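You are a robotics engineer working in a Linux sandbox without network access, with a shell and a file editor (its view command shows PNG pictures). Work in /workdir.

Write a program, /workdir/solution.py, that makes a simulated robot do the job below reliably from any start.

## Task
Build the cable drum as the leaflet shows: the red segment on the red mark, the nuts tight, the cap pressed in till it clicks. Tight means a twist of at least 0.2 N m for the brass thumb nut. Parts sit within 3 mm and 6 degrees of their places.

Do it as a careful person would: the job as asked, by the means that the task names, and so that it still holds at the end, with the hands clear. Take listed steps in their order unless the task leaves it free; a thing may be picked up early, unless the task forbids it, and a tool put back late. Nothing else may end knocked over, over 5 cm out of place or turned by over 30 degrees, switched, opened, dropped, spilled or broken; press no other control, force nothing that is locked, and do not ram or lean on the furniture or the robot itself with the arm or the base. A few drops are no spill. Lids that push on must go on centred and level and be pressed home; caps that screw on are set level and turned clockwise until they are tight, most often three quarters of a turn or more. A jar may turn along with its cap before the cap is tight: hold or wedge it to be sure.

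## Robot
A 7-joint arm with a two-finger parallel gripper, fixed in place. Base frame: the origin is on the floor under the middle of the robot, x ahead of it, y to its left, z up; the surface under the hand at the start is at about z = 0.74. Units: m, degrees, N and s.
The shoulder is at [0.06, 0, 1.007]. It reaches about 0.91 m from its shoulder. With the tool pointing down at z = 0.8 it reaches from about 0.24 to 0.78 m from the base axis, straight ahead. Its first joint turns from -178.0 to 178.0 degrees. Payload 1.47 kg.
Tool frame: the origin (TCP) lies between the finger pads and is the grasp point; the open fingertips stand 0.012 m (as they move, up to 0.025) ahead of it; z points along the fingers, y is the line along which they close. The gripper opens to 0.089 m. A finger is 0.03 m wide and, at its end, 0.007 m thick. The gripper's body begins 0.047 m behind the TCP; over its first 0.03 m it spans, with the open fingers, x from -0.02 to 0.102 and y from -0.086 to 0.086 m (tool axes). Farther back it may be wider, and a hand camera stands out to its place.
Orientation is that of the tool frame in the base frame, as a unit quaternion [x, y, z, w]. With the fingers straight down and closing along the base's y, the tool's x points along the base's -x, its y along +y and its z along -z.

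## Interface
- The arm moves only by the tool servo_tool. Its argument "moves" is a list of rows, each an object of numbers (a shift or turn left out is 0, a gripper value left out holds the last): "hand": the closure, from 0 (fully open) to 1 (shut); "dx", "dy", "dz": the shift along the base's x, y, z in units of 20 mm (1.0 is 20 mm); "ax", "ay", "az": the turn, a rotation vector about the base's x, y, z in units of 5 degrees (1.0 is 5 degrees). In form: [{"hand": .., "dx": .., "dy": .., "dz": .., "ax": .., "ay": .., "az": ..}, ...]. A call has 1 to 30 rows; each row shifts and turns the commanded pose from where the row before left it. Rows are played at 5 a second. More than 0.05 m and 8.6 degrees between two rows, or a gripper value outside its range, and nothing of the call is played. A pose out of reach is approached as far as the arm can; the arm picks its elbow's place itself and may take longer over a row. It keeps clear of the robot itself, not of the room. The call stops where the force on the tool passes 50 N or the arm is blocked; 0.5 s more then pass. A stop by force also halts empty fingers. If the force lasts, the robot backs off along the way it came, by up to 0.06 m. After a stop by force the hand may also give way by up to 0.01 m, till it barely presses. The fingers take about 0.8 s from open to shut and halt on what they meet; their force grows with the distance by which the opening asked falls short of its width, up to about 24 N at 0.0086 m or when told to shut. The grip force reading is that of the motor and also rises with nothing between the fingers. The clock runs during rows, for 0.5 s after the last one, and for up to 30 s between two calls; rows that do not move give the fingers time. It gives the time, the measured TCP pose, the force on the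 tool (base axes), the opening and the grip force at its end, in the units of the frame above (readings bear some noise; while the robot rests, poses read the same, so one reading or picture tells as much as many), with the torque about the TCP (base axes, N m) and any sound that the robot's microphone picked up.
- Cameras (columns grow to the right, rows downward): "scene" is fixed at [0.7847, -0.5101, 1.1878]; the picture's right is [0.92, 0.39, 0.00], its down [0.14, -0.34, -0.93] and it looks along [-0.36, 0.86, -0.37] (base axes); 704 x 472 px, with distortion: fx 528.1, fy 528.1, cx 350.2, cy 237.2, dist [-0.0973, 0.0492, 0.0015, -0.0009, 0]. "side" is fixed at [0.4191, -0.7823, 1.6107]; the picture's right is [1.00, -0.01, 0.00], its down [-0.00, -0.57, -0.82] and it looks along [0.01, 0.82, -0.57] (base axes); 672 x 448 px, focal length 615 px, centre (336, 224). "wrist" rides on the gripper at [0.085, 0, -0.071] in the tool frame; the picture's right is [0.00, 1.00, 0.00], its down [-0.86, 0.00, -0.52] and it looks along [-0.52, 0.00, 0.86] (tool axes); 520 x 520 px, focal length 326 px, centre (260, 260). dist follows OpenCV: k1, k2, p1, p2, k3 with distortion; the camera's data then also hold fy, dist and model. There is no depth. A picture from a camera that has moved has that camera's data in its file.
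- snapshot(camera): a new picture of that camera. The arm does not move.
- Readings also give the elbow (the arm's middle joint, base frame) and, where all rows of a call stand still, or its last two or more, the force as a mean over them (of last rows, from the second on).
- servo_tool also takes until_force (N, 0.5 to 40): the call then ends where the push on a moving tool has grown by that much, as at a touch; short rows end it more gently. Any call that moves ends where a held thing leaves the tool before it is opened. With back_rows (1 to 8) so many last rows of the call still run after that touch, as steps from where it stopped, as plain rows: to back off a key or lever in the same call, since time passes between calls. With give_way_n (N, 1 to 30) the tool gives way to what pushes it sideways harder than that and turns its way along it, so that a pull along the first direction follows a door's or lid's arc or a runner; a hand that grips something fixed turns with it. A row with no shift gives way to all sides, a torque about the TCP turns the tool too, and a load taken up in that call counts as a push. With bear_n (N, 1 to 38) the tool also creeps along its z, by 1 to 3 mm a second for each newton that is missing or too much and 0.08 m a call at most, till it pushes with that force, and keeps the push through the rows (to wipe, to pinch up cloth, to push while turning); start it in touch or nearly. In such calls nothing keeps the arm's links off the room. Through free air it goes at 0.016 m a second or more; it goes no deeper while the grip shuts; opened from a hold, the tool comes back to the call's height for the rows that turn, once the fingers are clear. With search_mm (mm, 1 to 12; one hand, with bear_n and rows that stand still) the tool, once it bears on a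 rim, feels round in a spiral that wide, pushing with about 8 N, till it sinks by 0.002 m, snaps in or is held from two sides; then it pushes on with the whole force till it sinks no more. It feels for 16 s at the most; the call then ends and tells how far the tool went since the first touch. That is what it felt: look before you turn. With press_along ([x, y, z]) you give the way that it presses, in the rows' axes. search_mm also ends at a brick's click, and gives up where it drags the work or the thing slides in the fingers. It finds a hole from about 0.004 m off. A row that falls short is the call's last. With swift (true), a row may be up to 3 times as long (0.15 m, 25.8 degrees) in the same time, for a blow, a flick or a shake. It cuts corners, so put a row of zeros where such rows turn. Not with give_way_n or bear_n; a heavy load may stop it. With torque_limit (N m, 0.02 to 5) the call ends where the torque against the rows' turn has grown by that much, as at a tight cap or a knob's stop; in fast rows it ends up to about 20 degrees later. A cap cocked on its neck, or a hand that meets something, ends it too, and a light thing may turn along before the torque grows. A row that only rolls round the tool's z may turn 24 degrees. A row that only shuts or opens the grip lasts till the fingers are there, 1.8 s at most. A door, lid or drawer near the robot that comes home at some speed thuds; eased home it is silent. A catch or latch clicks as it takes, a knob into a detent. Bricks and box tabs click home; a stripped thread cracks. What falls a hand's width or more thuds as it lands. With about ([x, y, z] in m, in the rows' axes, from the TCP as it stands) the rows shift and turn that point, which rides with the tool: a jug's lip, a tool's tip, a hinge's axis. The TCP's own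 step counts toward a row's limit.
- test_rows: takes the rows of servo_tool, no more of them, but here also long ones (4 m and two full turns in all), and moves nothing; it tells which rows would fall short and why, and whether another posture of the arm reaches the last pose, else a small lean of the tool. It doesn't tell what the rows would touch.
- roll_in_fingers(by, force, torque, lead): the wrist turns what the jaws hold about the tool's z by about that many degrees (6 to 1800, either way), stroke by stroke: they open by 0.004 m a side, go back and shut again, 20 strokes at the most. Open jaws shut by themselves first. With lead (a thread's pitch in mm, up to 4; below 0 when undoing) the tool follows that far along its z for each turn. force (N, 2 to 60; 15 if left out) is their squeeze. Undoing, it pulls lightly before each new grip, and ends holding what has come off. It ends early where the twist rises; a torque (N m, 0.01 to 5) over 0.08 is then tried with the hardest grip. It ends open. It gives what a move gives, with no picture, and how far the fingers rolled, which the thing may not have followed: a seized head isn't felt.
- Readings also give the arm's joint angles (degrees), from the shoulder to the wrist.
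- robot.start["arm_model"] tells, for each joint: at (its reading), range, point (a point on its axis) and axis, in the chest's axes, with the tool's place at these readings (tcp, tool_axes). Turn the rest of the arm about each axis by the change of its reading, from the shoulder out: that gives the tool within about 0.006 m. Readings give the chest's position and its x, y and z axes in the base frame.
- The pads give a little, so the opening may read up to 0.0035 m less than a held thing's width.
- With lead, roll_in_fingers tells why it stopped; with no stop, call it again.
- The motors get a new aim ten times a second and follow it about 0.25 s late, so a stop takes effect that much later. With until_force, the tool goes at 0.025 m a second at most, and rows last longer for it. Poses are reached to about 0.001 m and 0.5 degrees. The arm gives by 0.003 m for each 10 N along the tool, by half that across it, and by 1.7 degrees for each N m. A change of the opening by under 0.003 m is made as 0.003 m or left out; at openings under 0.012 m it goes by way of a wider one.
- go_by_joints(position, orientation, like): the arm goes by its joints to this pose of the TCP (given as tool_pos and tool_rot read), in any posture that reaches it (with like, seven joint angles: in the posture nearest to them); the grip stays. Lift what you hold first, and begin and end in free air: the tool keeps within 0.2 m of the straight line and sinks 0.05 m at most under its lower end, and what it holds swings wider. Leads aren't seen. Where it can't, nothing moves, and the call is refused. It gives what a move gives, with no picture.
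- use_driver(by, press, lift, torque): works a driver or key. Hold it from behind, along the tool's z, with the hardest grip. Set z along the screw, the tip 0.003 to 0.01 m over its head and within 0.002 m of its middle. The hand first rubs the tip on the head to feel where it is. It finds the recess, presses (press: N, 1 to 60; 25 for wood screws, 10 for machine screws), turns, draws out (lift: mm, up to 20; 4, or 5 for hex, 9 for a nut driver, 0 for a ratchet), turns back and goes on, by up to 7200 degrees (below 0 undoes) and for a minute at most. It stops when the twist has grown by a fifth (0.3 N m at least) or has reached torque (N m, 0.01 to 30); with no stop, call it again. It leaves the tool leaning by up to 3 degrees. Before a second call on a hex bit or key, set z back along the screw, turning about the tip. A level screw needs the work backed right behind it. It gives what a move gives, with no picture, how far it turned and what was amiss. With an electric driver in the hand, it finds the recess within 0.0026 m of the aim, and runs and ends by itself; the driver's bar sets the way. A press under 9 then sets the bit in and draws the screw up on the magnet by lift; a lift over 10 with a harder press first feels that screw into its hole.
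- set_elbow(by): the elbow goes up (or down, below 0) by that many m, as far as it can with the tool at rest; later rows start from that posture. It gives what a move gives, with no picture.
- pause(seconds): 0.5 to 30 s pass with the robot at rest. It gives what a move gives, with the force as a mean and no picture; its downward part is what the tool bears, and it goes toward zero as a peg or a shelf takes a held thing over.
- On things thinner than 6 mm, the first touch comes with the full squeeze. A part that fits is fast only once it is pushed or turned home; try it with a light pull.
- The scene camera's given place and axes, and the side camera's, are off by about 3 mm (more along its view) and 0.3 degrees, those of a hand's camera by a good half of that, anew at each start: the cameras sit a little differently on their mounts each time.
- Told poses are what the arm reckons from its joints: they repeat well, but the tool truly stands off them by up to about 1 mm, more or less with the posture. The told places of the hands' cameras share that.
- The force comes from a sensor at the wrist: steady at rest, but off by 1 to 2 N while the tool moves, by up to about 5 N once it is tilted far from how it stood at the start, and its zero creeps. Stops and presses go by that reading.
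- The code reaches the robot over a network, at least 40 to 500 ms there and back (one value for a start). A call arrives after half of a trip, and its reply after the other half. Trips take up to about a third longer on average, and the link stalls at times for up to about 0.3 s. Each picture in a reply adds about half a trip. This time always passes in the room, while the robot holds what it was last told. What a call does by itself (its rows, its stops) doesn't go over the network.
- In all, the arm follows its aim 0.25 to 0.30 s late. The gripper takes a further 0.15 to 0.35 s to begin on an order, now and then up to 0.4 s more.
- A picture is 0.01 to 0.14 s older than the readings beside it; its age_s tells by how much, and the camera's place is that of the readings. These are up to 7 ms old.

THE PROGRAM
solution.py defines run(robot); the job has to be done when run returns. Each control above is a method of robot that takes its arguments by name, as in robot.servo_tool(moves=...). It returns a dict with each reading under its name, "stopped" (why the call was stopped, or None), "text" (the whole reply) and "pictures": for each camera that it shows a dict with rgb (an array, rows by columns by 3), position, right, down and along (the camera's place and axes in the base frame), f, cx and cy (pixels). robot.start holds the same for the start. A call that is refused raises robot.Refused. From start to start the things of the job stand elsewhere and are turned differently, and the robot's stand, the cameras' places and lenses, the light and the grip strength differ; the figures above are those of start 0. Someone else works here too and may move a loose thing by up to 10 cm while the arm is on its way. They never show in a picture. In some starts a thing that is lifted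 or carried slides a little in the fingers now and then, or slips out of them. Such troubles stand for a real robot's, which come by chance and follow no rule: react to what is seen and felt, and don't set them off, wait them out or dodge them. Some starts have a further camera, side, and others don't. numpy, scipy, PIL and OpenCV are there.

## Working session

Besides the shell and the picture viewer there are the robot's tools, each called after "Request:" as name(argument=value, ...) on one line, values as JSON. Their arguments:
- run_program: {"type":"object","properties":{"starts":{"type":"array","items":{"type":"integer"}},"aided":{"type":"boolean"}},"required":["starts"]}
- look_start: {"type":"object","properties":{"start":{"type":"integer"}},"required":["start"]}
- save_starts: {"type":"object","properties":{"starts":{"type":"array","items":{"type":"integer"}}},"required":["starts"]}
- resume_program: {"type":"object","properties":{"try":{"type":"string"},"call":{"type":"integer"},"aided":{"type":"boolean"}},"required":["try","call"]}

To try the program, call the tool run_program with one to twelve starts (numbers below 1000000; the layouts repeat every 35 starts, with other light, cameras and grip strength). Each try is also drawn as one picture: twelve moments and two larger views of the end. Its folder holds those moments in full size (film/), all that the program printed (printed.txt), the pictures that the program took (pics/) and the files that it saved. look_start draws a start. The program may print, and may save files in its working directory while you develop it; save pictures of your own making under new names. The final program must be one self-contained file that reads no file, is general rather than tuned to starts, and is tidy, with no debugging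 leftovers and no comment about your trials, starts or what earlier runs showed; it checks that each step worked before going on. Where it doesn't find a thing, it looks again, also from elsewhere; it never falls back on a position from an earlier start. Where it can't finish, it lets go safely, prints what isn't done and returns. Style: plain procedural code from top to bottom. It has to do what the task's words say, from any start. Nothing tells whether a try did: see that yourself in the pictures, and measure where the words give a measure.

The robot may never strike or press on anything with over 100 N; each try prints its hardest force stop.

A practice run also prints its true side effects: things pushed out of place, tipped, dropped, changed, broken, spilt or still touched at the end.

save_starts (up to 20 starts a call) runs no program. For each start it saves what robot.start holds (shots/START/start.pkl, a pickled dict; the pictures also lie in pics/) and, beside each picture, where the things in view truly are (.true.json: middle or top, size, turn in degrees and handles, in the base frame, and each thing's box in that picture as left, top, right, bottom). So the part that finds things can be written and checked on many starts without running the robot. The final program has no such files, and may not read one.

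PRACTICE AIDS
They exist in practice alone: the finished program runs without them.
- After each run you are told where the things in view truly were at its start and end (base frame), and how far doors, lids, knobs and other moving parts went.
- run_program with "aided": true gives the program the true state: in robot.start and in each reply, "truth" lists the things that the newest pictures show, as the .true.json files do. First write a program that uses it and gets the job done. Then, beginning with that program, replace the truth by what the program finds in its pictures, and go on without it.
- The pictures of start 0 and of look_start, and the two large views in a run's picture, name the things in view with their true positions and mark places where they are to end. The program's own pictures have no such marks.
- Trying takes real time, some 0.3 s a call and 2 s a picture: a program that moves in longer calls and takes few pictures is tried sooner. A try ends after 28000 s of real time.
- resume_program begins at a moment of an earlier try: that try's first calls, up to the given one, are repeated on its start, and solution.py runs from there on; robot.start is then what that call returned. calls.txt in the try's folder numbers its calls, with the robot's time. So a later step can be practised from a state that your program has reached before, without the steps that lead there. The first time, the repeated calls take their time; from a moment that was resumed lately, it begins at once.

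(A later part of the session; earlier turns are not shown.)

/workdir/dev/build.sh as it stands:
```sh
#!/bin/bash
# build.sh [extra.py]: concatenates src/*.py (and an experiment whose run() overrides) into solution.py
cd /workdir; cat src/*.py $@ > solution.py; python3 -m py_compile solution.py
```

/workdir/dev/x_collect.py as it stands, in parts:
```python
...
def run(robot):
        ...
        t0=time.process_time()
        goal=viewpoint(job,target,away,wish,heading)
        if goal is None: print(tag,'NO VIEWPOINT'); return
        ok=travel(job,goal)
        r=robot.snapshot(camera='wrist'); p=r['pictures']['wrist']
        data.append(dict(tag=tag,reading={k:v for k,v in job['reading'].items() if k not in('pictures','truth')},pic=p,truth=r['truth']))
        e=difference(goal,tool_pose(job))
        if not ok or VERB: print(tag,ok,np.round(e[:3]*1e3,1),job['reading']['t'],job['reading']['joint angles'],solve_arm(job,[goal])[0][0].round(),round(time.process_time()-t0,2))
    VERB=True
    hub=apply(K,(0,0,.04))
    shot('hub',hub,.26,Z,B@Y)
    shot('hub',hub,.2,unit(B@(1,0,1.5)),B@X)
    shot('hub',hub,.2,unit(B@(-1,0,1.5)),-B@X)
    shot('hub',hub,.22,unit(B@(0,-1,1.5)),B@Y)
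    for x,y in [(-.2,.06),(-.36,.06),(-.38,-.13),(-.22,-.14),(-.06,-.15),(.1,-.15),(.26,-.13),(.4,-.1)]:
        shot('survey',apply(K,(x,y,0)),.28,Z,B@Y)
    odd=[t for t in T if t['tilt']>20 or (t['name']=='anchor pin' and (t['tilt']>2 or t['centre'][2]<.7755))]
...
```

Request:
run_program(starts=[17,30,27], aided=true)

```text
start 17: the program ran to its end; ended at 74 s after 35 calls; force stops 0; side effects: none; picture: runs/005_start17/film.png
truly, at the start (base frame, m): red rim segment middle [0.446, 0.481, 0.765], turned -28.0 degrees; white rim segment middle [0.302, 0.614, 0.752], turned 36.0 degrees; white rim segment middle [0.518, 0.524, 0.765], turned -47.0 degrees; white rim segment middle [0.454, 0.69, 0.752], turned -39.0 degrees; white rim segment middle [0.404, 0.411, 0.765], turned -44.0 degrees; white rim segment middle [0.341, 0.401, 0.765], turned 145.0 degrees; top drum cheek middle [0.793, 0.171, 0.771], turned -45.0 degrees; spacer sleeve middle [0.262, 0.525, 0.766], turned 109.0 degrees; spacer sleeve middle [0.432, 0.269, 0.748], turned -42.0 degrees; spacer sleeve middle [0.518, 0.251, 0.766], turned -45.0 degrees; anchor pin middle [0.709, 0.061, 0.774], turned 104.0 degrees; brass thumb nut middle [0.561, 0.208, 0.761], turned -45.0 degrees; brass thumb nut middle [0.562, 0.123, 0.748], turned -151.0 degrees; brass thumb nut middle [0.646, 0.123, 0.761], turned -45.0 degrees; shaft cap middle [0.677, 0.095, 0.763], turned 137.0 degrees; drum parts board middle [0.592, 0.33, 0.76], turned -45.0 degrees
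truly, at the end (base frame, m): red rim segment middle [0.446, 0.481, 0.765], turned -28.0 degrees; white rim segment middle [0.302, 0.614, 0.752], turned 36.0 degrees; white rim segment middle [0.518, 0.524, 0.765], turned -47.0 degrees; white rim segment middle [0.454, 0.69, 0.752], turned -39.0 degrees; white rim segment middle [0.404, 0.411, 0.765], turned -44.0 degrees; white rim segment middle [0.341, 0.401, 0.765], turned 145.0 degrees; top drum cheek middle [0.793, 0.171, 0.771], turned -45.0 degrees; spacer sleeve middle [0.262, 0.525, 0.766], turned 109.0 degrees; spacer sleeve middle [0.432, 0.269, 0.748], turned -42.0 degrees; spacer sleeve middle [0.518, 0.251, 0.766], turned -45.0 degrees; anchor pin middle [0.709, 0.061, 0.774], turned 104.0 degrees; brass thumb nut middle [0.561, 0.208, 0.761], turned -45.0 degrees; brass thumb nut middle [0.562, 0.123, 0.748], turned -151.0 degrees; brass thumb nut middle [0.646, 0.123, 0.761], turned -45.0 degrees; shaft cap middle [0.677, 0.095, 0.763], turned 137.0 degrees; drum parts board middle [0.592, 0.33, 0.76], turned -45.0 degrees
hub True [0.4 0.4 0.3] 5.4 [32.0, 12.6, -1.6, 112.8, 12.4, 30.8, -23.8] [ 30.  13.   0. 113.  12.  31. -23.] 0.05
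hub True [-0.1 -0.5  0.6] 10.2 [34.9, 46.6, -13.0, 60.6, 19.5, 77.7, 65.6] [28. 46.  0. 61. 10. 76. 70.] 0.04
hub True [-0.7  0.3  0.2] 18.5 [30.0, 38.5, 10.5, 74.7, -17.7, 67.1, -89.6] [ 37.  38.   0.  75. -11.  66. -93.] 0.05
hub True [ 1.6  0.5 -0.5] 23.9 [-30.4, 39.9, 56.1, 146.4, -5.3, -42.3, -37.0] [ 17.  27.   0. 142. -32. -51.   7.] 0.04
survey True [-0.   0.3  0.3] 27.9 [75.8, 24.7, -28.1, 102.9, 16.0, 30.8, -4.7] [ 51.  22.   0. 103.  -5.  30.   9.] 0.04
survey True [0.4 0.1 1.2] 31.3 [88.6, 32.0, -28.3, 92.3, 9.2, 35.5, 15.5] [ 65.  29.   0.  92. -14.  36.  30.] 0.04
survey True [-0.4 -0.3  0.5] 35.0 [115.0, 0.2, -40.2, 130.6, -24.5, 29.5, 49.4] [ 75.   0.   0. 131. -25.  30.  50.] 0.04
survey True [-0.3  0.2 -0.4] 38.4 [103.9, -18.5, -48.7, 143.9, -39.6, 28.4, 40.7] [ 56. -13.   0. 146. -12.  23.  20.] 0.04
survey True [ 0.2 -0.2 -0. ] 41.8 [96.5, -30.6, -63.9, 144.7, -43.9, 31.3, 19.7] [ 34. -15.   0. 148.  12.  23. -21.] 0.04
survey True [0.8 0.6 0.1] 50.0 [14.2, -3.1, -0.6, 134.3, 26.6, 29.4, -52.2] [ 14.  -3.   0. 134.  26.  30. -52.] 0.04
survey True [-0.2  0.3  0.2] 53.5 [4.9, 18.2, -5.9, 105.7, 29.4, 41.9, -65.2] [ -0.  18.  -0. 106.  27.  41. -64.] 0.04
survey True [ 0.3 -0.  -0.5] 56.6 [-4.3, 44.9, -6.0, 63.6, 28.1, 59.0, -65.1] [ -8.  45.  -0.  64.  23.  58. -63.] 0.04
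close anchor pin True [ 0.1 -0.1  0.8] 60.1 [0.1, 27.9, -0.7, 108.2, 36.3, 30.9, -75.0] [ -1.  28.  -0. 108.  36.  31. -75.] 0.04
close anchor pin True [0.3 0.3 0.2] 65.7 [21.3, 48.4, -27.4, 72.8, 32.3, 68.0, 63.0] [ 4. 45.  0. 73. 11. 64. 74.] 0.04
close brass thumb nut True [ 0.2  0.2 -0.2] 69.5 [79.6, 21.9, -56.4, 138.5, -9.8, 15.1, 66.3] [ 21.  13.   0. 135. -51.  25.  96.] 0.04
close brass thumb nut True [0.6 0.1 0.2] 73.3 [42.8, 26.3, -32.8, 115.0, 32.7, 47.9, 64.4] [ 12.  22.   0. 116.  15.  43.  76.] 0.04
done 16 73.3

start 30: the program ran to its end; ended at 80 s after 36 calls; force stops 0; side effects: none; picture: runs/005_start30/film.png
truly, at the start (base frame, m): red rim segment middle [0.249, 0.468, 0.765], turned -43.0 degrees; white rim segment middle [0.064, 0.536, 0.765], turned -129.0 degrees; white rim segment middle [0.305, 0.524, 0.765], turned -47.0 degrees; white rim segment middle [0.232, 0.663, 0.765], turned -87.0 degrees; white rim segment middle [0.192, 0.411, 0.765], turned -44.0 degrees; white rim segment middle [0.069, 0.409, 0.755], turned -53.0 degrees; top drum cheek middle [0.581, 0.171, 0.771], turned -45.0 degrees; spacer sleeve middle [0.115, 0.471, 0.766], turned -130.0 degrees; spacer sleeve middle [0.17, 0.362, 0.766], turned -122.0 degrees; spacer sleeve middle [0.306, 0.251, 0.766], turned -45.0 degrees; anchor pin middle [0.645, -0.049, 0.749], turned 50.0 degrees; brass thumb nut middle [0.349, 0.208, 0.761], turned -45.0 degrees; brass thumb nut middle [0.4, 0.149, 0.761], turned 83.0 degrees; brass thumb nut middle [0.434, 0.123, 0.761], turned -45.0 degrees; shaft cap middle [0.486, 0.068, 0.763], turned -45.0 degrees; drum hub middle [0.401, 0.351, 0.798], turned -45.0 degrees
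truly, at the end (base frame, m): red rim segment middle [0.249, 0.468, 0.765], turned -43.0 degrees; white rim segment middle [0.064, 0.536, 0.765], turned -129.0 degrees; white rim segment middle [0.305, 0.524, 0.765], turned -47.0 degrees; white rim segment middle [0.232, 0.663, 0.765], turned -87.0 degrees; white rim segment middle [0.192, 0.411, 0.765], turned -44.0 degrees; white rim segment middle [0.069, 0.409, 0.755], turned -53.0 degrees; top drum cheek middle [0.581, 0.171, 0.771], turned -45.0 degrees; spacer sleeve middle [0.115, 0.471, 0.766], turned -130.0 degrees; spacer sleeve middle [0.17, 0.362, 0.766], turned -122.0 degrees; spacer sleeve middle [0.306, 0.251, 0.766], turned -45.0 degrees; anchor pin middle [0.645, -0.049, 0.749], turned 50.0 degrees; brass thumb nut middle [0.349, 0.208, 0.761], turned -45.0 degrees; brass thumb nut middle [0.4, 0.149, 0.761], turned 83.0 degrees; brass thumb nut middle [0.434, 0.123, 0.761], turned -45.0 degrees; shaft cap middle [0.486, 0.068, 0.763], turned -45.0 degrees; drum parts board middle [0.38, 0.33, 0.76], turned -45.0 degrees
hub True [-0.7  1.1 -0.1] 5.4 [31.6, -19.2, 14.9, 147.8, 9.2, 26.0, -5.6] [ 46. -19.   0. 148.  -1.  26.   2.] 0.05
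hub True [ 0.6 -0.8  0. ] 10.2 [23.2, 9.2, 17.5, 117.8, 8.5, 54.6, 80.2] [ 40.   9.   0. 118.  12.  55.  78.] 0.04
hub True [-1.1  0.1 -0.8] 18.4 [21.0, 10.2, 32.5, 117.4, -18.5, 56.5, -70.9] [ 52.   9.   0. 118. -12.  55. -76.] 0.05
hub True [-0.9 -0.1  0.3] 24.2 [6.6, -21.0, 48.6, 154.7, -40.5, 13.3, 79.7] [ 56. -13.   0. 151. -66.  26.  98.] 0.04
survey True [ 0.2  0.3 -0.8] 27.8 [21.0, 5.6, 49.0, 126.3, -29.6, 29.9, 47.1] [ 69.   4.   0. 127. -22.  28.  42.] 0.04
survey True [ 0.6 -0.2  0.6] 31.1 [46.9, 26.0, 44.8, 102.8, -48.7, 48.1, 71.0] [ 85.  19.   0. 105. -25.  39.  58.] 0.04
survey True [-0.9 -0.2 -0.6] 34.7 [47.0, -0.2, 55.6, 128.0, -31.3, 42.4, 79.3] [103.  -0.   0. 128. -32.  43.  80.] 0.04
survey True [0.6 0.1 0.3] 37.9 [52.4, -27.1, 39.3, 149.6, -7.4, 39.5, 65.8] [ 93. -21.   0. 148. -32.  45.  84.] 0.04
survey True [-0.  -0.  -0.5] 41.1 [43.0, -37.9, 33.2, 156.5, -5.8, 49.0, 75.2] [ 77. -32.   0. 155. -30.  55.  95.] 0.04
survey True [-0.6  0.5  0. ] 45.9 [64.3, -47.3, -53.3, 153.6, -15.9, 51.4, -61.6] [  9. -29.   0. 153.  30.  56. -99.] 0.04
survey True [-0.4 -0.2 -0.9] 49.3 [51.2, -33.8, -52.1, 151.0, -15.7, 33.6, -33.3] [  0. -21.   0. 150.  30.  37. -67.] 0.04
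survey True [-0.4 -0.   0.3] 52.5 [90.0, -21.8, -96.0, 126.0, -3.2, 36.1, -52.0] [-10.   3.  -0. 124.  31.  42. -77.] 0.04
close white rim segment True [-0.   0.7  0.1] 62.5 [86.5, -5.4, 11.1, 155.5, -53.9, 23.1, 101.8] [ 98.  -5.   0. 155. -56.  24. 103.] 0.04
close white rim segment True [ 0.4 -0.  -0.9] 67.7 [81.0, 2.6, 7.8, 145.5, 12.2, 24.0, 137.7] [ 89.   3.   0. 146.  13.  24. 137.] 0.04
close anchor pin True [ 0.7 -0.6  0. ] 76.5 [35.0, 28.7, -32.2, 117.4, -16.9, 28.7, 81.5] [  5.  25.   0. 115. -41.  36.  97.] 0.05
close anchor pin True [ 0.1 -0.  -0.3] 79.6 [3.7, 35.4, -12.1, 94.9, 19.5, 55.7, 56.5] [-6. 35. -0. 95. 11. 54. 62.] 0.04
done 16 79.6

start 27: the program ran to its end; ended at 81 s after 38 calls; force stops 0; side effects: none; picture: runs/005_start27/film.png
truly, at the start (base frame, m): red rim segment middle [0.425, 0.362, 0.765], turned -43.0 degrees; white rim segment middle [0.319, 0.486, 0.765], turned 158.0 degrees; white rim segment middle [0.482, 0.418, 0.765], turned -47.0 degrees; white rim segment middle [0.348, 0.566, 0.763], turned 142.0 degrees; white rim segment middle [0.369, 0.305, 0.765], turned -44.0 degrees; white rim segment middle [0.285, 0.417, 0.765], turned 121.0 degrees; top drum cheek middle [0.758, 0.065, 0.771], turned -45.0 degrees; spacer sleeve middle [0.409, 0.218, 0.766], turned -45.0 degrees; spacer sleeve middle [0.433, 0.131, 0.748], turned -44.0 degrees; spacer sleeve middle [0.274, 0.283, 0.748], turned -46.0 degrees; anchor pin middle [0.667, -0.065, 0.774], turned -51.0 degrees; brass thumb nut middle [0.526, 0.102, 0.761], turned -45.0 degrees; brass thumb nut middle [0.482, 0.129, 0.761], turned -35.0 degrees; brass thumb nut middle [0.606, -0.001, 0.761], turned 69.0 degrees; shaft cap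 middle [0.66, -0.033, 0.763], turned -46.0 degrees; drum parts board middle [0.557, 0.224, 0.76], turned -45.0 degrees
truly, at the end (base frame, m): red rim segment middle [0.425, 0.362, 0.765], turned -43.0 degrees; white rim segment middle [0.319, 0.486, 0.765], turned 158.0 degrees; white rim segment middle [0.482, 0.418, 0.765], turned -47.0 degrees; white rim segment middle [0.348, 0.566, 0.763], turned 142.0 degrees; white rim segment middle [0.369, 0.305, 0.765], turned -44.0 degrees; white rim segment middle [0.285, 0.417, 0.765], turned 121.0 degrees; top drum cheek middle [0.758, 0.065, 0.771], turned -45.0 degrees; spacer sleeve middle [0.409, 0.218, 0.766], turned -45.0 degrees; spacer sleeve middle [0.433, 0.131, 0.748], turned -44.0 degrees; spacer sleeve middle [0.274, 0.283, 0.748], turned -46.0 degrees; anchor pin middle [0.667, -0.065, 0.774], turned -51.0 degrees; brass thumb nut middle [0.526, 0.102, 0.761], turned -45.0 degrees; brass thumb nut middle [0.482, 0.129, 0.761], turned -35.0 degrees; brass thumb nut middle [0.606, -0.001, 0.761], turned 69.0 degrees; shaft cap middle [0.66, -0.033, 0.763], turned -46.0 degrees; drum parts board middle [0.557, 0.224, 0.76], turned -45.0 degrees
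hub True [ 0.4 -0.4 -0.6] 9.0 [0.5, -1.2, 21.2, 128.9, 20.4, 30.5, -38.9] [ 22.  -1.   0. 129.  19.  30. -38.] 0.06
hub True [ 0.4  0.5 -0.3] 13.6 [10.6, 28.2, 12.1, 90.1, 3.6, 66.4, 64.8] [20. 28.  0. 90. 10. 67. 61.] 0.04
hub True [-0.1  0.3  0. ] 21.6 [-0.1, 23.7, 35.3, 102.5, -27.5, 58.5, -87.4] [ 30.  20.   0. 103. -12.  55. -98.] 0.05
hub True [-0.2 -1.1 -0.6] 26.8 [-70.2, 72.3, 87.8, 157.6, 31.6, -39.7, -99.6] [ -2.  23.  -0. 152. -50. -57.   4.] 0.04
survey True [-0.2  0.2  0.4] 36.8 [42.7, 4.3, 3.2, 127.7, -1.4, 22.9, 2.0] [ 46.   4.   0. 128.  -1.  23.   2.] 0.04
survey True [ 0.4  0.1 -0.7] 40.0 [55.3, 9.1, 8.1, 120.5, -19.2, 27.7, 33.4] [ 63.   9.   0. 120. -17.  27.  32.] 0.04
survey True [-0.5 -0.6  0.7] 43.4 [65.6, -17.7, 14.6, 146.7, -25.3, 36.5, 68.4] [ 81. -17.   0. 146. -31.  39.  73.] 0.04
survey True [ 0.4  0.5 -0.7] 46.4 [53.5, -24.6, 10.6, 151.1, -25.8, 44.4, 80.6] [ 65. -24.   0. 150. -32.  47.  85.] 0.04
survey True [ 0.1 -0.1  0.4] 50.4 [73.3, -43.5, -60.3, 149.6, -23.8, 43.2, -42.1] [ 11. -22.   0. 149.  32.  46. -85.] 0.04
survey True [ 0.4 -0.1  0.4] 58.1 [-0.3, -11.1, -0.5, 141.0, 30.8, 36.1, -68.7] [ -1. -11.  -0. 141.  31.  36. -69.] 0.04
survey True [ 0.   0.5 -0.7] 61.3 [-6.4, 14.2, -6.4, 109.9, 31.8, 46.4, -77.7] [-12.  14.  -0. 110.  30.  46. -76.] 0.03
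survey True [-0.2 -0.7 -0. ] 64.3 [-13.5, 42.4, -6.4, 67.0, 30.2, 62.1, -75.2] [-18.  42.  -0.  67.  25.  61. -73.] 0.03
close anchor pin True [ 0.9  0.5 -0. ] 67.5 [-12.7, 24.3, -2.4, 112.2, 39.3, 36.9, -90.3] [-15.  24.  -0. 112.  38.  36. -89.] 0.04
close anchor pin True [-1.2  0.1 -0.1] 72.9 [13.0, 41.4, -28.3, 84.5, 30.1, 65.9, 50.8] [-8. 37. -0. 87. 11. 60. 62.] 0.04
close spacer sleeve True [ 0.6  0.5 -0.9] 77.5 [69.0, -0.4, -34.4, 149.2, -46.7, 35.5, 119.4] [ 35.   0.   0. 149. -46.  35. 119.] 0.04
close spacer sleeve True [-0.3  0.1  0.2] 80.7 [59.5, 4.6, -41.1, 142.9, 23.2, 35.4, 74.3] [ 18.   3.   0. 144.  18.  34.  78.] 0.04
done 16 80.7
```

```bash
cd /workdir
python3 - <<'E'
import pickle,cv2,numpy as np
ims=[]
for s in (17,30,27):
    D=pickle.load(open(f'runs/005_start{s}/data.pkl','rb'))
    for d in D:
        if d['tag'].startswith('close'):
            w=130 if 'segment' in d['tag'] else 65
            ims.append(cv2.resize(d['pic']['rgb'][227-w:227+w,260-w:260+w,::-1],(325,325),interpolation=cv2.INTER_CUBIC))
cv2.imwrite('view/a.png',np.vstack([np.hstack(ims[i:i+4]) for i in (0,4,8)]))
E
```

```text
(no output)
```

View /workdir/view/a.png

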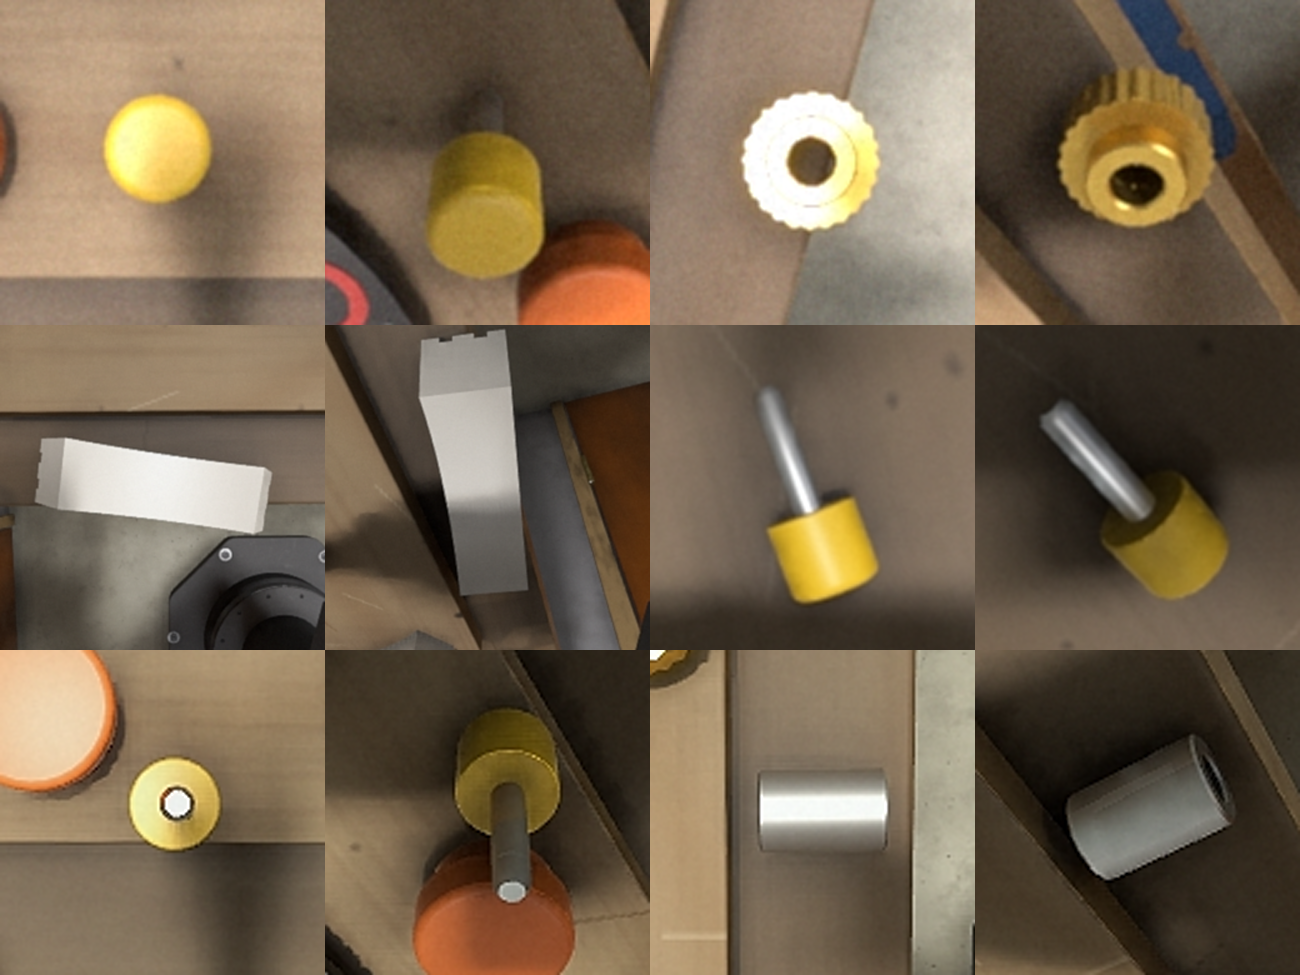

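```bash
cd /workdir
sed -i 's/VERB=True/VERB=False/; s/shot(.hub.,hub,.22,unit(B@(0,-1,1.5)),B@Y)/shot("hub",hub,.17,unit(B@(0,1,3.)),B@Y)/; s/odd\[:2\]/odd[:3]/' dev/x_collect.py; dev/build.sh dev/x_collect.py
```

```text
(no output)
```

Request:
run_program(starts=[1,5,7,11,18,19,20,25,33,34], aided=true)

```text
start 1: the program ran to its end; ended at 71 s after 35 calls; force stops 0; side effects: none; picture: runs/006_start1/film.png
truly, at the start (base frame, m): red rim segment middle [0.425, 0.503, 0.765], turned -43.0 degrees; white rim segment middle [0.305, 0.606, 0.765], turned 135.0 degrees; white rim segment middle [0.482, 0.56, 0.765], turned -47.0 degrees; white rim segment middle [0.394, 0.727, 0.764], turned -121.0 degrees; white rim segment middle [0.369, 0.447, 0.765], turned -44.0 degrees; white rim segment middle [0.246, 0.562, 0.765], turned -177.0 degrees; top drum cheek middle [0.758, 0.206, 0.771], turned -45.0 degrees; spacer sleeve middle [0.366, 0.568, 0.766], turned 17.0 degrees; spacer sleeve middle [0.499, 0.239, 0.766], turned 54.0 degrees; spacer sleeve middle [0.344, 0.364, 0.748], turned -46.0 degrees; anchor pin middle [0.717, 0.052, 0.776], turned -45.0 degrees; brass thumb nut middle [0.396, 0.3, 0.752], turned 136.0 degrees; brass thumb nut middle [0.569, 0.201, 0.761], turned -45.0 degrees; brass thumb nut middle [0.611, 0.158, 0.761], turned -45.0 degrees; shaft cap middle [0.663, 0.104, 0.763], turned -45.0 degrees
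truly, at the end (base frame, m): red rim segment middle [0.425, 0.503, 0.765], turned -43.0 degrees; white rim segment middle [0.305, 0.606, 0.765], turned 135.0 degrees; white rim segment middle [0.482, 0.56, 0.765], turned -47.0 degrees; white rim segment middle [0.394, 0.727, 0.764], turned -121.0 degrees; white rim segment middle [0.369, 0.447, 0.765], turned -44.0 degrees; white rim segment middle [0.246, 0.562, 0.765], turned -177.0 degrees; top drum cheek middle [0.758, 0.206, 0.771], turned -45.0 degrees; spacer sleeve middle [0.366, 0.568, 0.766], turned 17.0 degrees; spacer sleeve middle [0.499, 0.239, 0.766], turned 54.0 degrees; spacer sleeve middle [0.344, 0.364, 0.748], turned -46.0 degrees; anchor pin middle [0.717, 0.052, 0.776], turned -45.0 degrees; brass thumb nut middle [0.396, 0.3, 0.752], turned 136.0 degrees; brass thumb nut middle [0.569, 0.201, 0.761], turned -45.0 degrees; brass thumb nut middle [0.611, 0.158, 0.761], turned -45.0 degrees; shaft cap middle [0.663, 0.104, 0.763], turned -45.0 degrees; drum parts board middle [0.557, 0.365, 0.76], turned -45.0 degrees
done 16 70.5

start 5: the program ran to its end; ended at 85 s after 40 calls; force stops 0; side effects: none; picture: runs/006_start5/film.png
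truly, at the start (base frame, m): red rim segment middle [0.39, 0.468, 0.765], turned -43.0 degrees; white rim segment middle [0.3, 0.558, 0.765], turned -48.0 degrees; white rim segment middle [0.447, 0.524, 0.765], turned -47.0 degrees; white rim segment middle [0.313, 0.677, 0.762], turned -91.0 degrees; white rim segment middle [0.334, 0.411, 0.765], turned -44.0 degrees; white rim segment middle [0.213, 0.509, 0.765], turned 30.0 degrees; top drum cheek middle [0.723, 0.171, 0.771], turned -45.0 degrees; spacer sleeve middle [0.424, 0.653, 0.748], turned 137.0 degrees; spacer sleeve middle [0.358, 0.306, 0.766], turned 5.0 degrees; spacer sleeve middle [0.239, 0.386, 0.748], turned 133.0 degrees; anchor pin middle [0.635, 0.107, 0.763], turned -146.0 degrees; brass thumb nut middle [0.421, 0.27, 0.761], turned -79.0 degrees; brass thumb nut middle [0.516, 0.148, 0.761], turned -46.0 degrees; brass thumb nut middle [0.576, 0.123, 0.761], turned -45.0 degrees; shaft cap middle [0.627, 0.068, 0.763], turned -45.0 degrees; drum hub middle [0.542, 0.351, 0.798], turned -45.0 degrees
truly, at the end (base frame, m): red rim segment middle [0.39, 0.468, 0.765], turned -43.0 degrees; white rim segment middle [0.289, 0.547, 0.765], turned -79.0 degrees; white rim segment middle [0.447, 0.524, 0.765], turned -47.0 degrees; white rim segment middle [0.311, 0.677, 0.761], turned -97.0 degrees; white rim segment middle [0.334, 0.411, 0.765], turned -44.0 degrees; white rim segment middle [0.213, 0.509, 0.765], turned 30.0 degrees; top drum cheek middle [0.723, 0.171, 0.771], turned -45.0 degrees; spacer sleeve middle [0.424, 0.653, 0.748], turned 137.0 degrees; spacer sleeve middle [0.358, 0.306, 0.766], turned 5.0 degrees; spacer sleeve middle [0.239, 0.386, 0.748], turned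 133.0 degrees; anchor pin middle [0.635, 0.107, 0.763], turned -146.0 degrees; brass thumb nut middle [0.421, 0.27, 0.761], turned -79.0 degrees; brass thumb nut middle [0.516, 0.148, 0.761], turned -46.0 degrees; brass thumb nut middle [0.576, 0.123, 0.761], turned -45.0 degrees; shaft cap middle [0.627, 0.068, 0.763], turned -45.0 degrees; drum parts board middle [0.521, 0.33, 0.76], turned -45.0 degrees
done 18 83.9

start 7: the program ran to its end; ended at 71 s after 35 calls; force stops 0; side effects: none; picture: runs/006_start7/film.png
truly, at the start (base frame, m): red rim segment middle [0.39, 0.539, 0.765], turned -43.0 degrees; white rim segment middle [0.172, 0.56, 0.765], turned 149.0 degrees; white rim segment middle [0.447, 0.595, 0.765], turned -47.0 degrees; white rim segment middle [0.392, 0.726, 0.765], turned 56.0 degrees; white rim segment middle [0.334, 0.482, 0.765], turned -44.0 degrees; white rim segment middle [0.243, 0.572, 0.765], turned -46.0 degrees; top drum cheek middle [0.723, 0.242, 0.771], turned -45.0 degrees; spacer sleeve middle [0.303, 0.646, 0.766], turned -97.0 degrees; spacer sleeve middle [0.191, 0.644, 0.748], turned 45.0 degrees; spacer sleeve middle [0.448, 0.322, 0.766], turned -45.0 degrees; anchor pin middle [0.682, 0.088, 0.776], turned -45.0 degrees; brass thumb nut middle [0.491, 0.278, 0.761], turned -45.0 degrees; brass thumb nut middle [0.386, 0.323, 0.752], turned 134.0 degrees; brass thumb nut middle [0.562, 0.193, 0.761], turned 46.0 degrees; shaft cap middle [0.627, 0.139, 0.763], turned -45.0 degrees
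truly, at the end (base frame, m): red rim segment middle [0.39, 0.539, 0.765], turned -43.0 degrees; white rim segment middle [0.172, 0.56, 0.765], turned 149.0 degrees; white rim segment middle [0.447, 0.595, 0.765], turned -47.0 degrees; white rim segment middle [0.392, 0.726, 0.765], turned 56.0 degrees; white rim segment middle [0.334, 0.482, 0.765], turned -44.0 degrees; white rim segment middle [0.243, 0.572, 0.765], turned -46.0 degrees; top drum cheek middle [0.723, 0.242, 0.771], turned -45.0 degrees; spacer sleeve middle [0.303, 0.646, 0.766], turned -97.0 degrees; spacer sleeve middle [0.191, 0.644, 0.748], turned 45.0 degrees; spacer sleeve middle [0.448, 0.322, 0.766], turned -45.0 degrees; anchor pin middle [0.682, 0.088, 0.776], turned -45.0 degrees; brass thumb nut middle [0.491, 0.278, 0.761], turned -45.0 degrees; brass thumb nut middle [0.386, 0.323, 0.752], turned 134.0 degrees; brass thumb nut middle [0.562, 0.193, 0.761], turned 46.0 degrees; shaft cap middle [0.627, 0.139, 0.763], turned -45.0 degrees; drum hub middle [0.542, 0.422, 0.798], turned -45.0 degrees
done 16 70.4

start 11: the program ran to its end; ended at 85 s after 38 calls; force stops 0; side effects: none; picture: runs/006_start11/film.png
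truly, at the start (base frame, m): red rim segment middle [0.355, 0.362, 0.765], turned -43.0 degrees; white rim segment middle [0.264, 0.452, 0.765], turned -48.0 degrees; white rim segment middle [0.411, 0.418, 0.765], turned -47.0 degrees; white rim segment middle [0.286, 0.542, 0.765], turned -25.0 degrees; white rim segment middle [0.298, 0.305, 0.765], turned -44.0 degrees; white rim segment middle [0.143, 0.403, 0.765], turned -155.0 degrees; top drum cheek middle [0.687, 0.065, 0.771], turned -45.0 degrees; spacer sleeve middle [0.394, 0.525, 0.748], turned 138.0 degrees; spacer sleeve middle [0.376, 0.182, 0.766], turned -45.0 degrees; spacer sleeve middle [0.221, 0.406, 0.766], turned -119.0 degrees; anchor pin middle [0.646, -0.089, 0.776], turned -45.0 degrees; brass thumb nut middle [0.291, 0.215, 0.752], turned 7.0 degrees; brass thumb nut middle [0.498, 0.059, 0.761], turned -45.0 degrees; brass thumb nut middle [0.443, 0.087, 0.761], turned 79.0 degrees; shaft cap middle [0.601, -0.047, 0.763], turned -114.0 degrees; drum hub middle [0.507, 0.245, 0.798], turned -45.0 degrees
truly, at the end (base frame, m): red rim segment middle [0.355, 0.362, 0.765], turned -43.0 degrees; white rim segment middle [0.264, 0.452, 0.765], turned -48.0 degrees; white rim segment middle [0.411, 0.418, 0.765], turned -47.0 degrees; white rim segment middle [0.286, 0.542, 0.765], turned -25.0 degrees; white rim segment middle [0.298, 0.305, 0.765], turned -44.0 degrees; white rim segment middle [0.143, 0.403, 0.765], turned -155.0 degrees; top drum cheek middle [0.687, 0.065, 0.771], turned -45.0 degrees; spacer sleeve middle [0.394, 0.525, 0.748], turned 138.0 degrees; spacer sleeve middle [0.376, 0.182, 0.766], turned -45.0 degrees; spacer sleeve middle [0.221, 0.406, 0.766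], turned -119.0 degrees; anchor pin middle [0.646, -0.089, 0.776], turned -45.0 degrees; brass thumb nut middle [0.291, 0.215, 0.752], turned 7.0 degrees; brass thumb nut middle [0.498, 0.059, 0.761], turned -45.0 degrees; brass thumb nut middle [0.443, 0.087, 0.761], turned 79.0 degrees; shaft cap middle [0.601, -0.047, 0.763], turned -114.0 degrees; drum hub middle [0.507, 0.245, 0.798], turned -45.0 degrees
done 16 84.4

start 18: the program ran to its end; ended at 81 s after 42 calls; force stops 0; side effects: none; picture: runs/006_start18/film.png
truly, at the start (base frame, m): red rim segment middle [0.355, 0.503, 0.765], turned -43.0 degrees; white rim segment middle [0.229, 0.664, 0.763], turned -39.0 degrees; white rim segment middle [0.411, 0.56, 0.765], turned -47.0 degrees; white rim segment middle [0.381, 0.708, 0.755], turned 143.0 degrees; white rim segment middle [0.298, 0.447, 0.765], turned -44.0 degrees; white rim segment middle [0.198, 0.6, 0.765], turned 133.0 degrees; top drum cheek middle [0.687, 0.206, 0.771], turned -45.0 degrees; spacer sleeve middle [0.243, 0.439, 0.766], turned 12.0 degrees; spacer sleeve middle [0.2, 0.48, 0.766], turned -168.0 degrees; spacer sleeve middle [0.315, 0.308, 0.748], turned -43.0 degrees; anchor pin middle [0.646, 0.052, 0.776], turned -45.0 degrees; brass thumb nut middle [0.424, 0.223, 0.752], turned -35.0 degrees; brass thumb nut middle [0.277, 0.39, 0.761], turned 176.0 degrees; brass thumb nut middle [0.382, 0.304, 0.761], turned 20.0 degrees; shaft cap middle [0.566, 0.142, 0.763], turned -34.0 degrees; drum hub middle [0.507, 0.387, 0.798], turned -45.0 degrees
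truly, at the end (base frame, m): red rim segment middle [0.355, 0.503, 0.765], turned -43.0 degrees; white rim segment middle [0.229, 0.664, 0.763], turned -39.0 degrees; white rim segment middle [0.411, 0.56, 0.765], turned -47.0 degrees; white rim segment middle [0.381, 0.708, 0.755], turned 143.0 degrees; white rim segment middle [0.298, 0.447, 0.765], turned -44.0 degrees; white rim segment middle [0.198, 0.6, 0.765], turned 133.0 degrees; top drum cheek middle [0.687, 0.206, 0.771], turned -45.0 degrees; spacer sleeve middle [0.243, 0.439, 0.766], turned 12.0 degrees; spacer sleeve middle [0.2, 0.48, 0.766], turned -168.0 degrees; spacer sleeve middle [0.315, 0.308, 0.748], turned -43.0 degrees; anchor pin middle [0.646, 0.052, 0.776], turned -45.0 degrees; brass thumb nut middle [0.424, 0.223, 0.752], turned -35.0 degrees; brass thumb nut middle [0.277, 0.39, 0.761], turned 176.0 degrees; brass thumb nut middle [0.382, 0.304, 0.761], turned 20.0 degrees; shaft cap middle [0.566, 0.142, 0.763], turned -34.0 degrees; drum parts board middle [0.486, 0.365, 0.76], turned -45.0 degrees
done 18 80.6

start 19: the program ran to its end; ended at 79 s after 38 calls; force stops 0; side effects: none; picture: runs/006_start19/film.png
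truly, at the start (base frame, m): red rim segment middle [0.425, 0.432, 0.765], turned -43.0 degrees; white rim segment middle [0.308, 0.561, 0.765], turned -57.0 degrees; white rim segment middle [0.482, 0.489, 0.765], turned -47.0 degrees; white rim segment middle [0.374, 0.666, 0.762], turned -88.0 degrees; white rim segment middle [0.369, 0.376, 0.765], turned -44.0 degrees; white rim segment middle [0.192, 0.425, 0.755], turned -19.0 degrees; top drum cheek middle [0.758, 0.136, 0.771], turned -45.0 degrees; spacer sleeve middle [0.336, 0.463, 0.766], turned 79.0 degrees; spacer sleeve middle [0.461, 0.573, 0.766], turned -170.0 degrees; spacer sleeve middle [0.381, 0.268, 0.752], turned 52.0 degrees; anchor pin middle [0.717, -0.019, 0.776], turned -45.0 degrees; brass thumb nut middle [0.5, 0.144, 0.751], turned -80.0 degrees; brass thumb nut middle [0.569, 0.13, 0.761], turned -45.0 degrees; brass thumb nut middle [0.623, 0.084, 0.761], turned -134.0 degrees; shaft cap middle [0.663, 0.033, 0.763], turned -45.0 degrees
truly, at the end (base frame, m): red rim segment middle [0.425, 0.432, 0.765], turned -43.0 degrees; white rim segment middle [0.308, 0.561, 0.765], turned -57.0 degrees; white rim segment middle [0.482, 0.489, 0.765], turned -47.0 degrees; white rim segment middle [0.374, 0.666, 0.762], turned -88.0 degrees; white rim segment middle [0.369, 0.376, 0.765], turned -44.0 degrees; white rim segment middle [0.192, 0.425, 0.755], turned -19.0 degrees; top drum cheek middle [0.758, 0.136, 0.771], turned -45.0 degrees; spacer sleeve middle [0.336, 0.463, 0.766], turned 79.0 degrees; spacer sleeve middle [0.461, 0.573, 0.766], turned -170.0 degrees; spacer sleeve middle [0.381, 0.268, 0.752], turned 52.0 degrees; anchor pin middle [0.717, -0.019, 0.776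], turned -45.0 degrees; brass thumb nut middle [0.5, 0.144, 0.751], turned -80.0 degrees; brass thumb nut middle [0.569, 0.13, 0.761], turned -45.0 degrees; brass thumb nut middle [0.623, 0.084, 0.761], turned -134.0 degrees; shaft cap middle [0.663, 0.033, 0.763], turned -45.0 degrees; drum parts board middle [0.557, 0.295, 0.76], turned -45.0 degrees
done 16 78.4

start 20: the program ran to its end; ended at 99 s after 42 calls; force stops 0; side effects: none; picture: runs/006_start20/film.png
truly, at the start (base frame, m): red rim segment middle [0.461, 0.468, 0.765], turned -43.0 degrees; white rim segment middle [0.359, 0.567, 0.765], turned -80.0 degrees; white rim segment middle [0.518, 0.524, 0.765], turned -47.0 degrees; white rim segment middle [0.413, 0.712, 0.758], turned 39.0 degrees; white rim segment middle [0.404, 0.411, 0.765], turned -44.0 degrees; white rim segment middle [0.28, 0.477, 0.765], turned 1.0 degrees; top drum cheek middle [0.793, 0.171, 0.771], turned -45.0 degrees; spacer sleeve middle [0.376, 0.342, 0.752], turned 178.0 degrees; spacer sleeve middle [0.496, 0.222, 0.752], turned -98.0 degrees; spacer sleeve middle [0.518, 0.251, 0.766], turned -45.0 degrees; anchor pin middle [0.768, 0.0, 0.774], turned 170.0 degrees; brass thumb nut middle [0.525, 0.193, 0.752], turned -168.0 degrees; brass thumb nut middle [0.604, 0.165, 0.761], turned -45.0 degrees; brass thumb nut middle [0.641, 0.132, 0.761], turned -137.0 degrees; shaft cap middle [0.698, 0.068, 0.763], turned -45.0 degrees; drum hub middle [0.613, 0.351, 0.798], turned -45.0 degrees
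truly, at the end (base frame, m): red rim segment middle [0.461, 0.468, 0.765], turned -43.0 degrees; white rim segment middle [0.359, 0.567, 0.765], turned -80.0 degrees; white rim segment middle [0.518, 0.524, 0.765], turned -47.0 degrees; white rim segment middle [0.413, 0.712, 0.758], turned 39.0 degrees; white rim segment middle [0.404, 0.411, 0.765], turned -44.0 degrees; white rim segment middle [0.28, 0.477, 0.765], turned 1.0 degrees; top drum cheek middle [0.793, 0.171, 0.771], turned -45.0 degrees; spacer sleeve middle [0.376, 0.342, 0.752], turned 178.0 degrees; spacer sleeve middle [0.496, 0.222, 0.752], turned -98.0 degrees; spacer sleeve middle [0.518, 0.251, 0.766], turned -45.0 degrees; anchor pin middle [0.768, 0.0, 0.774], turned 170.0 degrees; brass thumb nut middle [0.525, 0.193, 0.752], turned -168.0 degrees; brass thumb nut middle [0.604, 0.165, 0.761], turned -45.0 degrees; brass thumb nut middle [0.641, 0.132, 0.761], turned -137.0 degrees; shaft cap middle [0.698, 0.068, 0.763], turned -45.0 degrees; drum parts board middle [0.592, 0.33, 0.76], turned -45.0 degrees
done 18 98.2

start 25: the program ran to its end; ended at 89 s after 42 calls; force stops 0; side effects: none; picture: runs/006_start25/film.png
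truly, at the start (base frame, m): red rim segment middle [0.461, 0.468, 0.765], turned -43.0 degrees; white rim segment middle [0.363, 0.658, 0.761], turned 17.0 degrees; white rim segment middle [0.518, 0.524, 0.765], turned -47.0 degrees; white rim segment middle [0.451, 0.589, 0.765], turned -115.0 degrees; white rim segment middle [0.404, 0.411, 0.765], turned -44.0 degrees; white rim segment middle [0.305, 0.481, 0.765], turned 101.0 degrees; top drum cheek middle [0.793, 0.171, 0.771], turned -45.0 degrees; spacer sleeve middle [0.198, 0.511, 0.748], turned -76.0 degrees; spacer sleeve middle [0.382, 0.313, 0.748], turned 135.0 degrees; spacer sleeve middle [0.609, 0.108, 0.752], turned 49.0 degrees; anchor pin middle [0.772, 0.014, 0.776], turned 95.0 degrees; brass thumb nut middle [0.459, 0.279, 0.761], turned 40.0 degrees; brass thumb nut middle [0.602, 0.179, 0.761], turned 153.0 degrees; brass thumb nut middle [0.646, 0.123, 0.761], turned -45.0 degrees; shaft cap middle [0.698, 0.068, 0.763], turned -45.0 degrees; drum hub middle [0.613, 0.351, 0.798], turned -45.0 degrees
truly, at the end (base frame, m): red rim segment middle [0.461, 0.468, 0.765], turned -43.0 degrees; white rim segment middle [0.363, 0.658, 0.761], turned 17.0 degrees; white rim segment middle [0.518, 0.524, 0.765], turned -47.0 degrees; white rim segment middle [0.451, 0.589, 0.765], turned -115.0 degrees; white rim segment middle [0.404, 0.411, 0.765], turned -44.0 degrees; white rim segment middle [0.305, 0.481, 0.765], turned 101.0 degrees; top drum cheek middle [0.793, 0.171, 0.771], turned -45.0 degrees; spacer sleeve middle [0.198, 0.511, 0.748], turned -76.0 degrees; spacer sleeve middle [0.382, 0.313, 0.748], turned 135.0 degrees; spacer sleeve middle [0.609, 0.108, 0.752],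 turned 49.0 degrees; anchor pin middle [0.772, 0.014, 0.776], turned 95.0 degrees; brass thumb nut middle [0.459, 0.279, 0.761], turned 40.0 degrees; brass thumb nut middle [0.602, 0.179, 0.761], turned 153.0 degrees; brass thumb nut middle [0.646, 0.123, 0.761], turned -45.0 degrees; shaft cap middle [0.698, 0.068, 0.763], turned -45.0 degrees; drum parts board middle [0.592, 0.33, 0.76], turned -45.0 degrees
done 18 88.1

start 33: the program ran to its end; ended at 72 s after 31 calls; force stops 0; side effects: none; picture: runs/006_start33/film.png
truly, at the start (base frame, m): red rim segment middle [0.425, 0.503, 0.765], turned -43.0 degrees; white rim segment middle [0.305, 0.633, 0.765], turned 151.0 degrees; white rim segment middle [0.482, 0.56, 0.765], turned -47.0 degrees; white rim segment middle [0.395, 0.702, 0.765], turned 28.0 degrees; white rim segment middle [0.369, 0.447, 0.765], turned -44.0 degrees; white rim segment middle [0.268, 0.515, 0.765], turned 11.0 degrees; top drum cheek middle [0.758, 0.206, 0.771], turned -45.0 degrees; spacer sleeve middle [0.325, 0.428, 0.766], turned 162.0 degrees; spacer sleeve middle [0.407, 0.329, 0.766], turned -11.0 degrees; spacer sleeve middle [0.483, 0.286, 0.766], turned -45.0 degrees; anchor pin middle [0.717, 0.052, 0.776], turned -45.0 degrees; brass thumb nut middle [0.624, 0.155, 0.761], turned 123.0 degrees; brass thumb nut middle [0.524, 0.241, 0.761], turned 78.0 degrees; brass thumb nut middle [0.364, 0.351, 0.751], turned -36.0 degrees; shaft cap middle [0.663, 0.104, 0.763], turned -45.0 degrees
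truly, at the end (base frame, m): red rim segment middle [0.425, 0.503, 0.765], turned -43.0 degrees; white rim segment middle [0.305, 0.633, 0.765], turned 151.0 degrees; white rim segment middle [0.482, 0.56, 0.765], turned -47.0 degrees; white rim segment middle [0.395, 0.702, 0.765], turned 28.0 degrees; white rim segment middle [0.369, 0.447, 0.765], turned -44.0 degrees; white rim segment middle [0.268, 0.515, 0.765], turned 11.0 degrees; top drum cheek middle [0.758, 0.206, 0.771], turned -45.0 degrees; spacer sleeve middle [0.325, 0.428, 0.766], turned 162.0 degrees; spacer sleeve middle [0.407, 0.329, 0.766], turned -11.0 degrees; spacer sleeve middle [0.483, 0.286, 0.766], turned -45.0 degrees; anchor pin middle [0.717, 0.052, 0.776], turned -45.0 degrees; brass thumb nut middle [0.624, 0.155, 0.761], turned 123.0 degrees; brass thumb nut middle [0.524, 0.241, 0.761], turned 78.0 degrees; brass thumb nut middle [0.364, 0.351, 0.751], turned -36.0 degrees; shaft cap middle [0.663, 0.104, 0.763], turned -45.0 degrees; drum parts board middle [0.557, 0.365, 0.76], turned -45.0 degrees
done 14 71.5

start 34: the program ran to its end; ended at 95 s after 43 calls; force stops 0; side effects: none; picture: runs/006_start34/film.png
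truly, at the start (base frame, m): red rim segment middle [0.355, 0.433, 0.765], turned -43.0 degrees; white rim segment middle [0.288, 0.548, 0.765], turned 103.0 degrees; white rim segment middle [0.392, 0.493, 0.765], turned -26.0 degrees; white rim segment middle [0.336, 0.629, 0.765], turned -57.0 degrees; white rim segment middle [0.298, 0.376, 0.765], turned -44.0 degrees; white rim segment middle [0.194, 0.446, 0.765], turned -47.0 degrees; top drum cheek middle [0.687, 0.136, 0.771], turned -45.0 degrees; spacer sleeve middle [0.165, 0.54, 0.748], turned 48.0 degrees; spacer sleeve middle [0.434, 0.143, 0.752], turned -48.0 degrees; spacer sleeve middle [0.383, 0.172, 0.748], turned -44.0 degrees; anchor pin middle [0.646, -0.019, 0.776], turned -45.0 degrees; brass thumb nut middle [0.257, 0.34, 0.761], turned -46.0 degrees; brass thumb nut middle [0.318, 0.255, 0.752], turned -107.0 degrees; brass thumb nut middle [0.511, 0.063, 0.751], turned -76.0 degrees; shaft cap middle [0.592, 0.033, 0.763], turned -45.0 degrees
truly, at the end (base frame, m): red rim segment middle [0.355, 0.433, 0.765], turned -43.0 degrees; white rim segment middle [0.288, 0.548, 0.765], turned 103.0 degrees; white rim segment middle [0.392, 0.493, 0.765], turned -26.0 degrees; white rim segment middle [0.336, 0.629, 0.765], turned -57.0 degrees; white rim segment middle [0.298, 0.376, 0.765], turned -44.0 degrees; white rim segment middle [0.194, 0.446, 0.765], turned -47.0 degrees; top drum cheek middle [0.687, 0.136, 0.771], turned -45.0 degrees; spacer sleeve middle [0.165, 0.54, 0.748], turned 48.0 degrees; spacer sleeve middle [0.434, 0.143, 0.752], turned -48.0 degrees; spacer sleeve middle [0.383, 0.172, 0.748], turned -44.0 degrees; anchor pin middle [0.646, -0.019, 0.776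], turned -45.0 degrees; brass thumb nut middle [0.257, 0.34, 0.761], turned -46.0 degrees; brass thumb nut middle [0.318, 0.255, 0.752], turned -107.0 degrees; brass thumb nut middle [0.511, 0.063, 0.751], turned -76.0 degrees; shaft cap middle [0.592, 0.033, 0.763], turned -45.0 degrees; drum hub middle [0.507, 0.316, 0.798], turned -45.0 degrees
done 18 94.0
```

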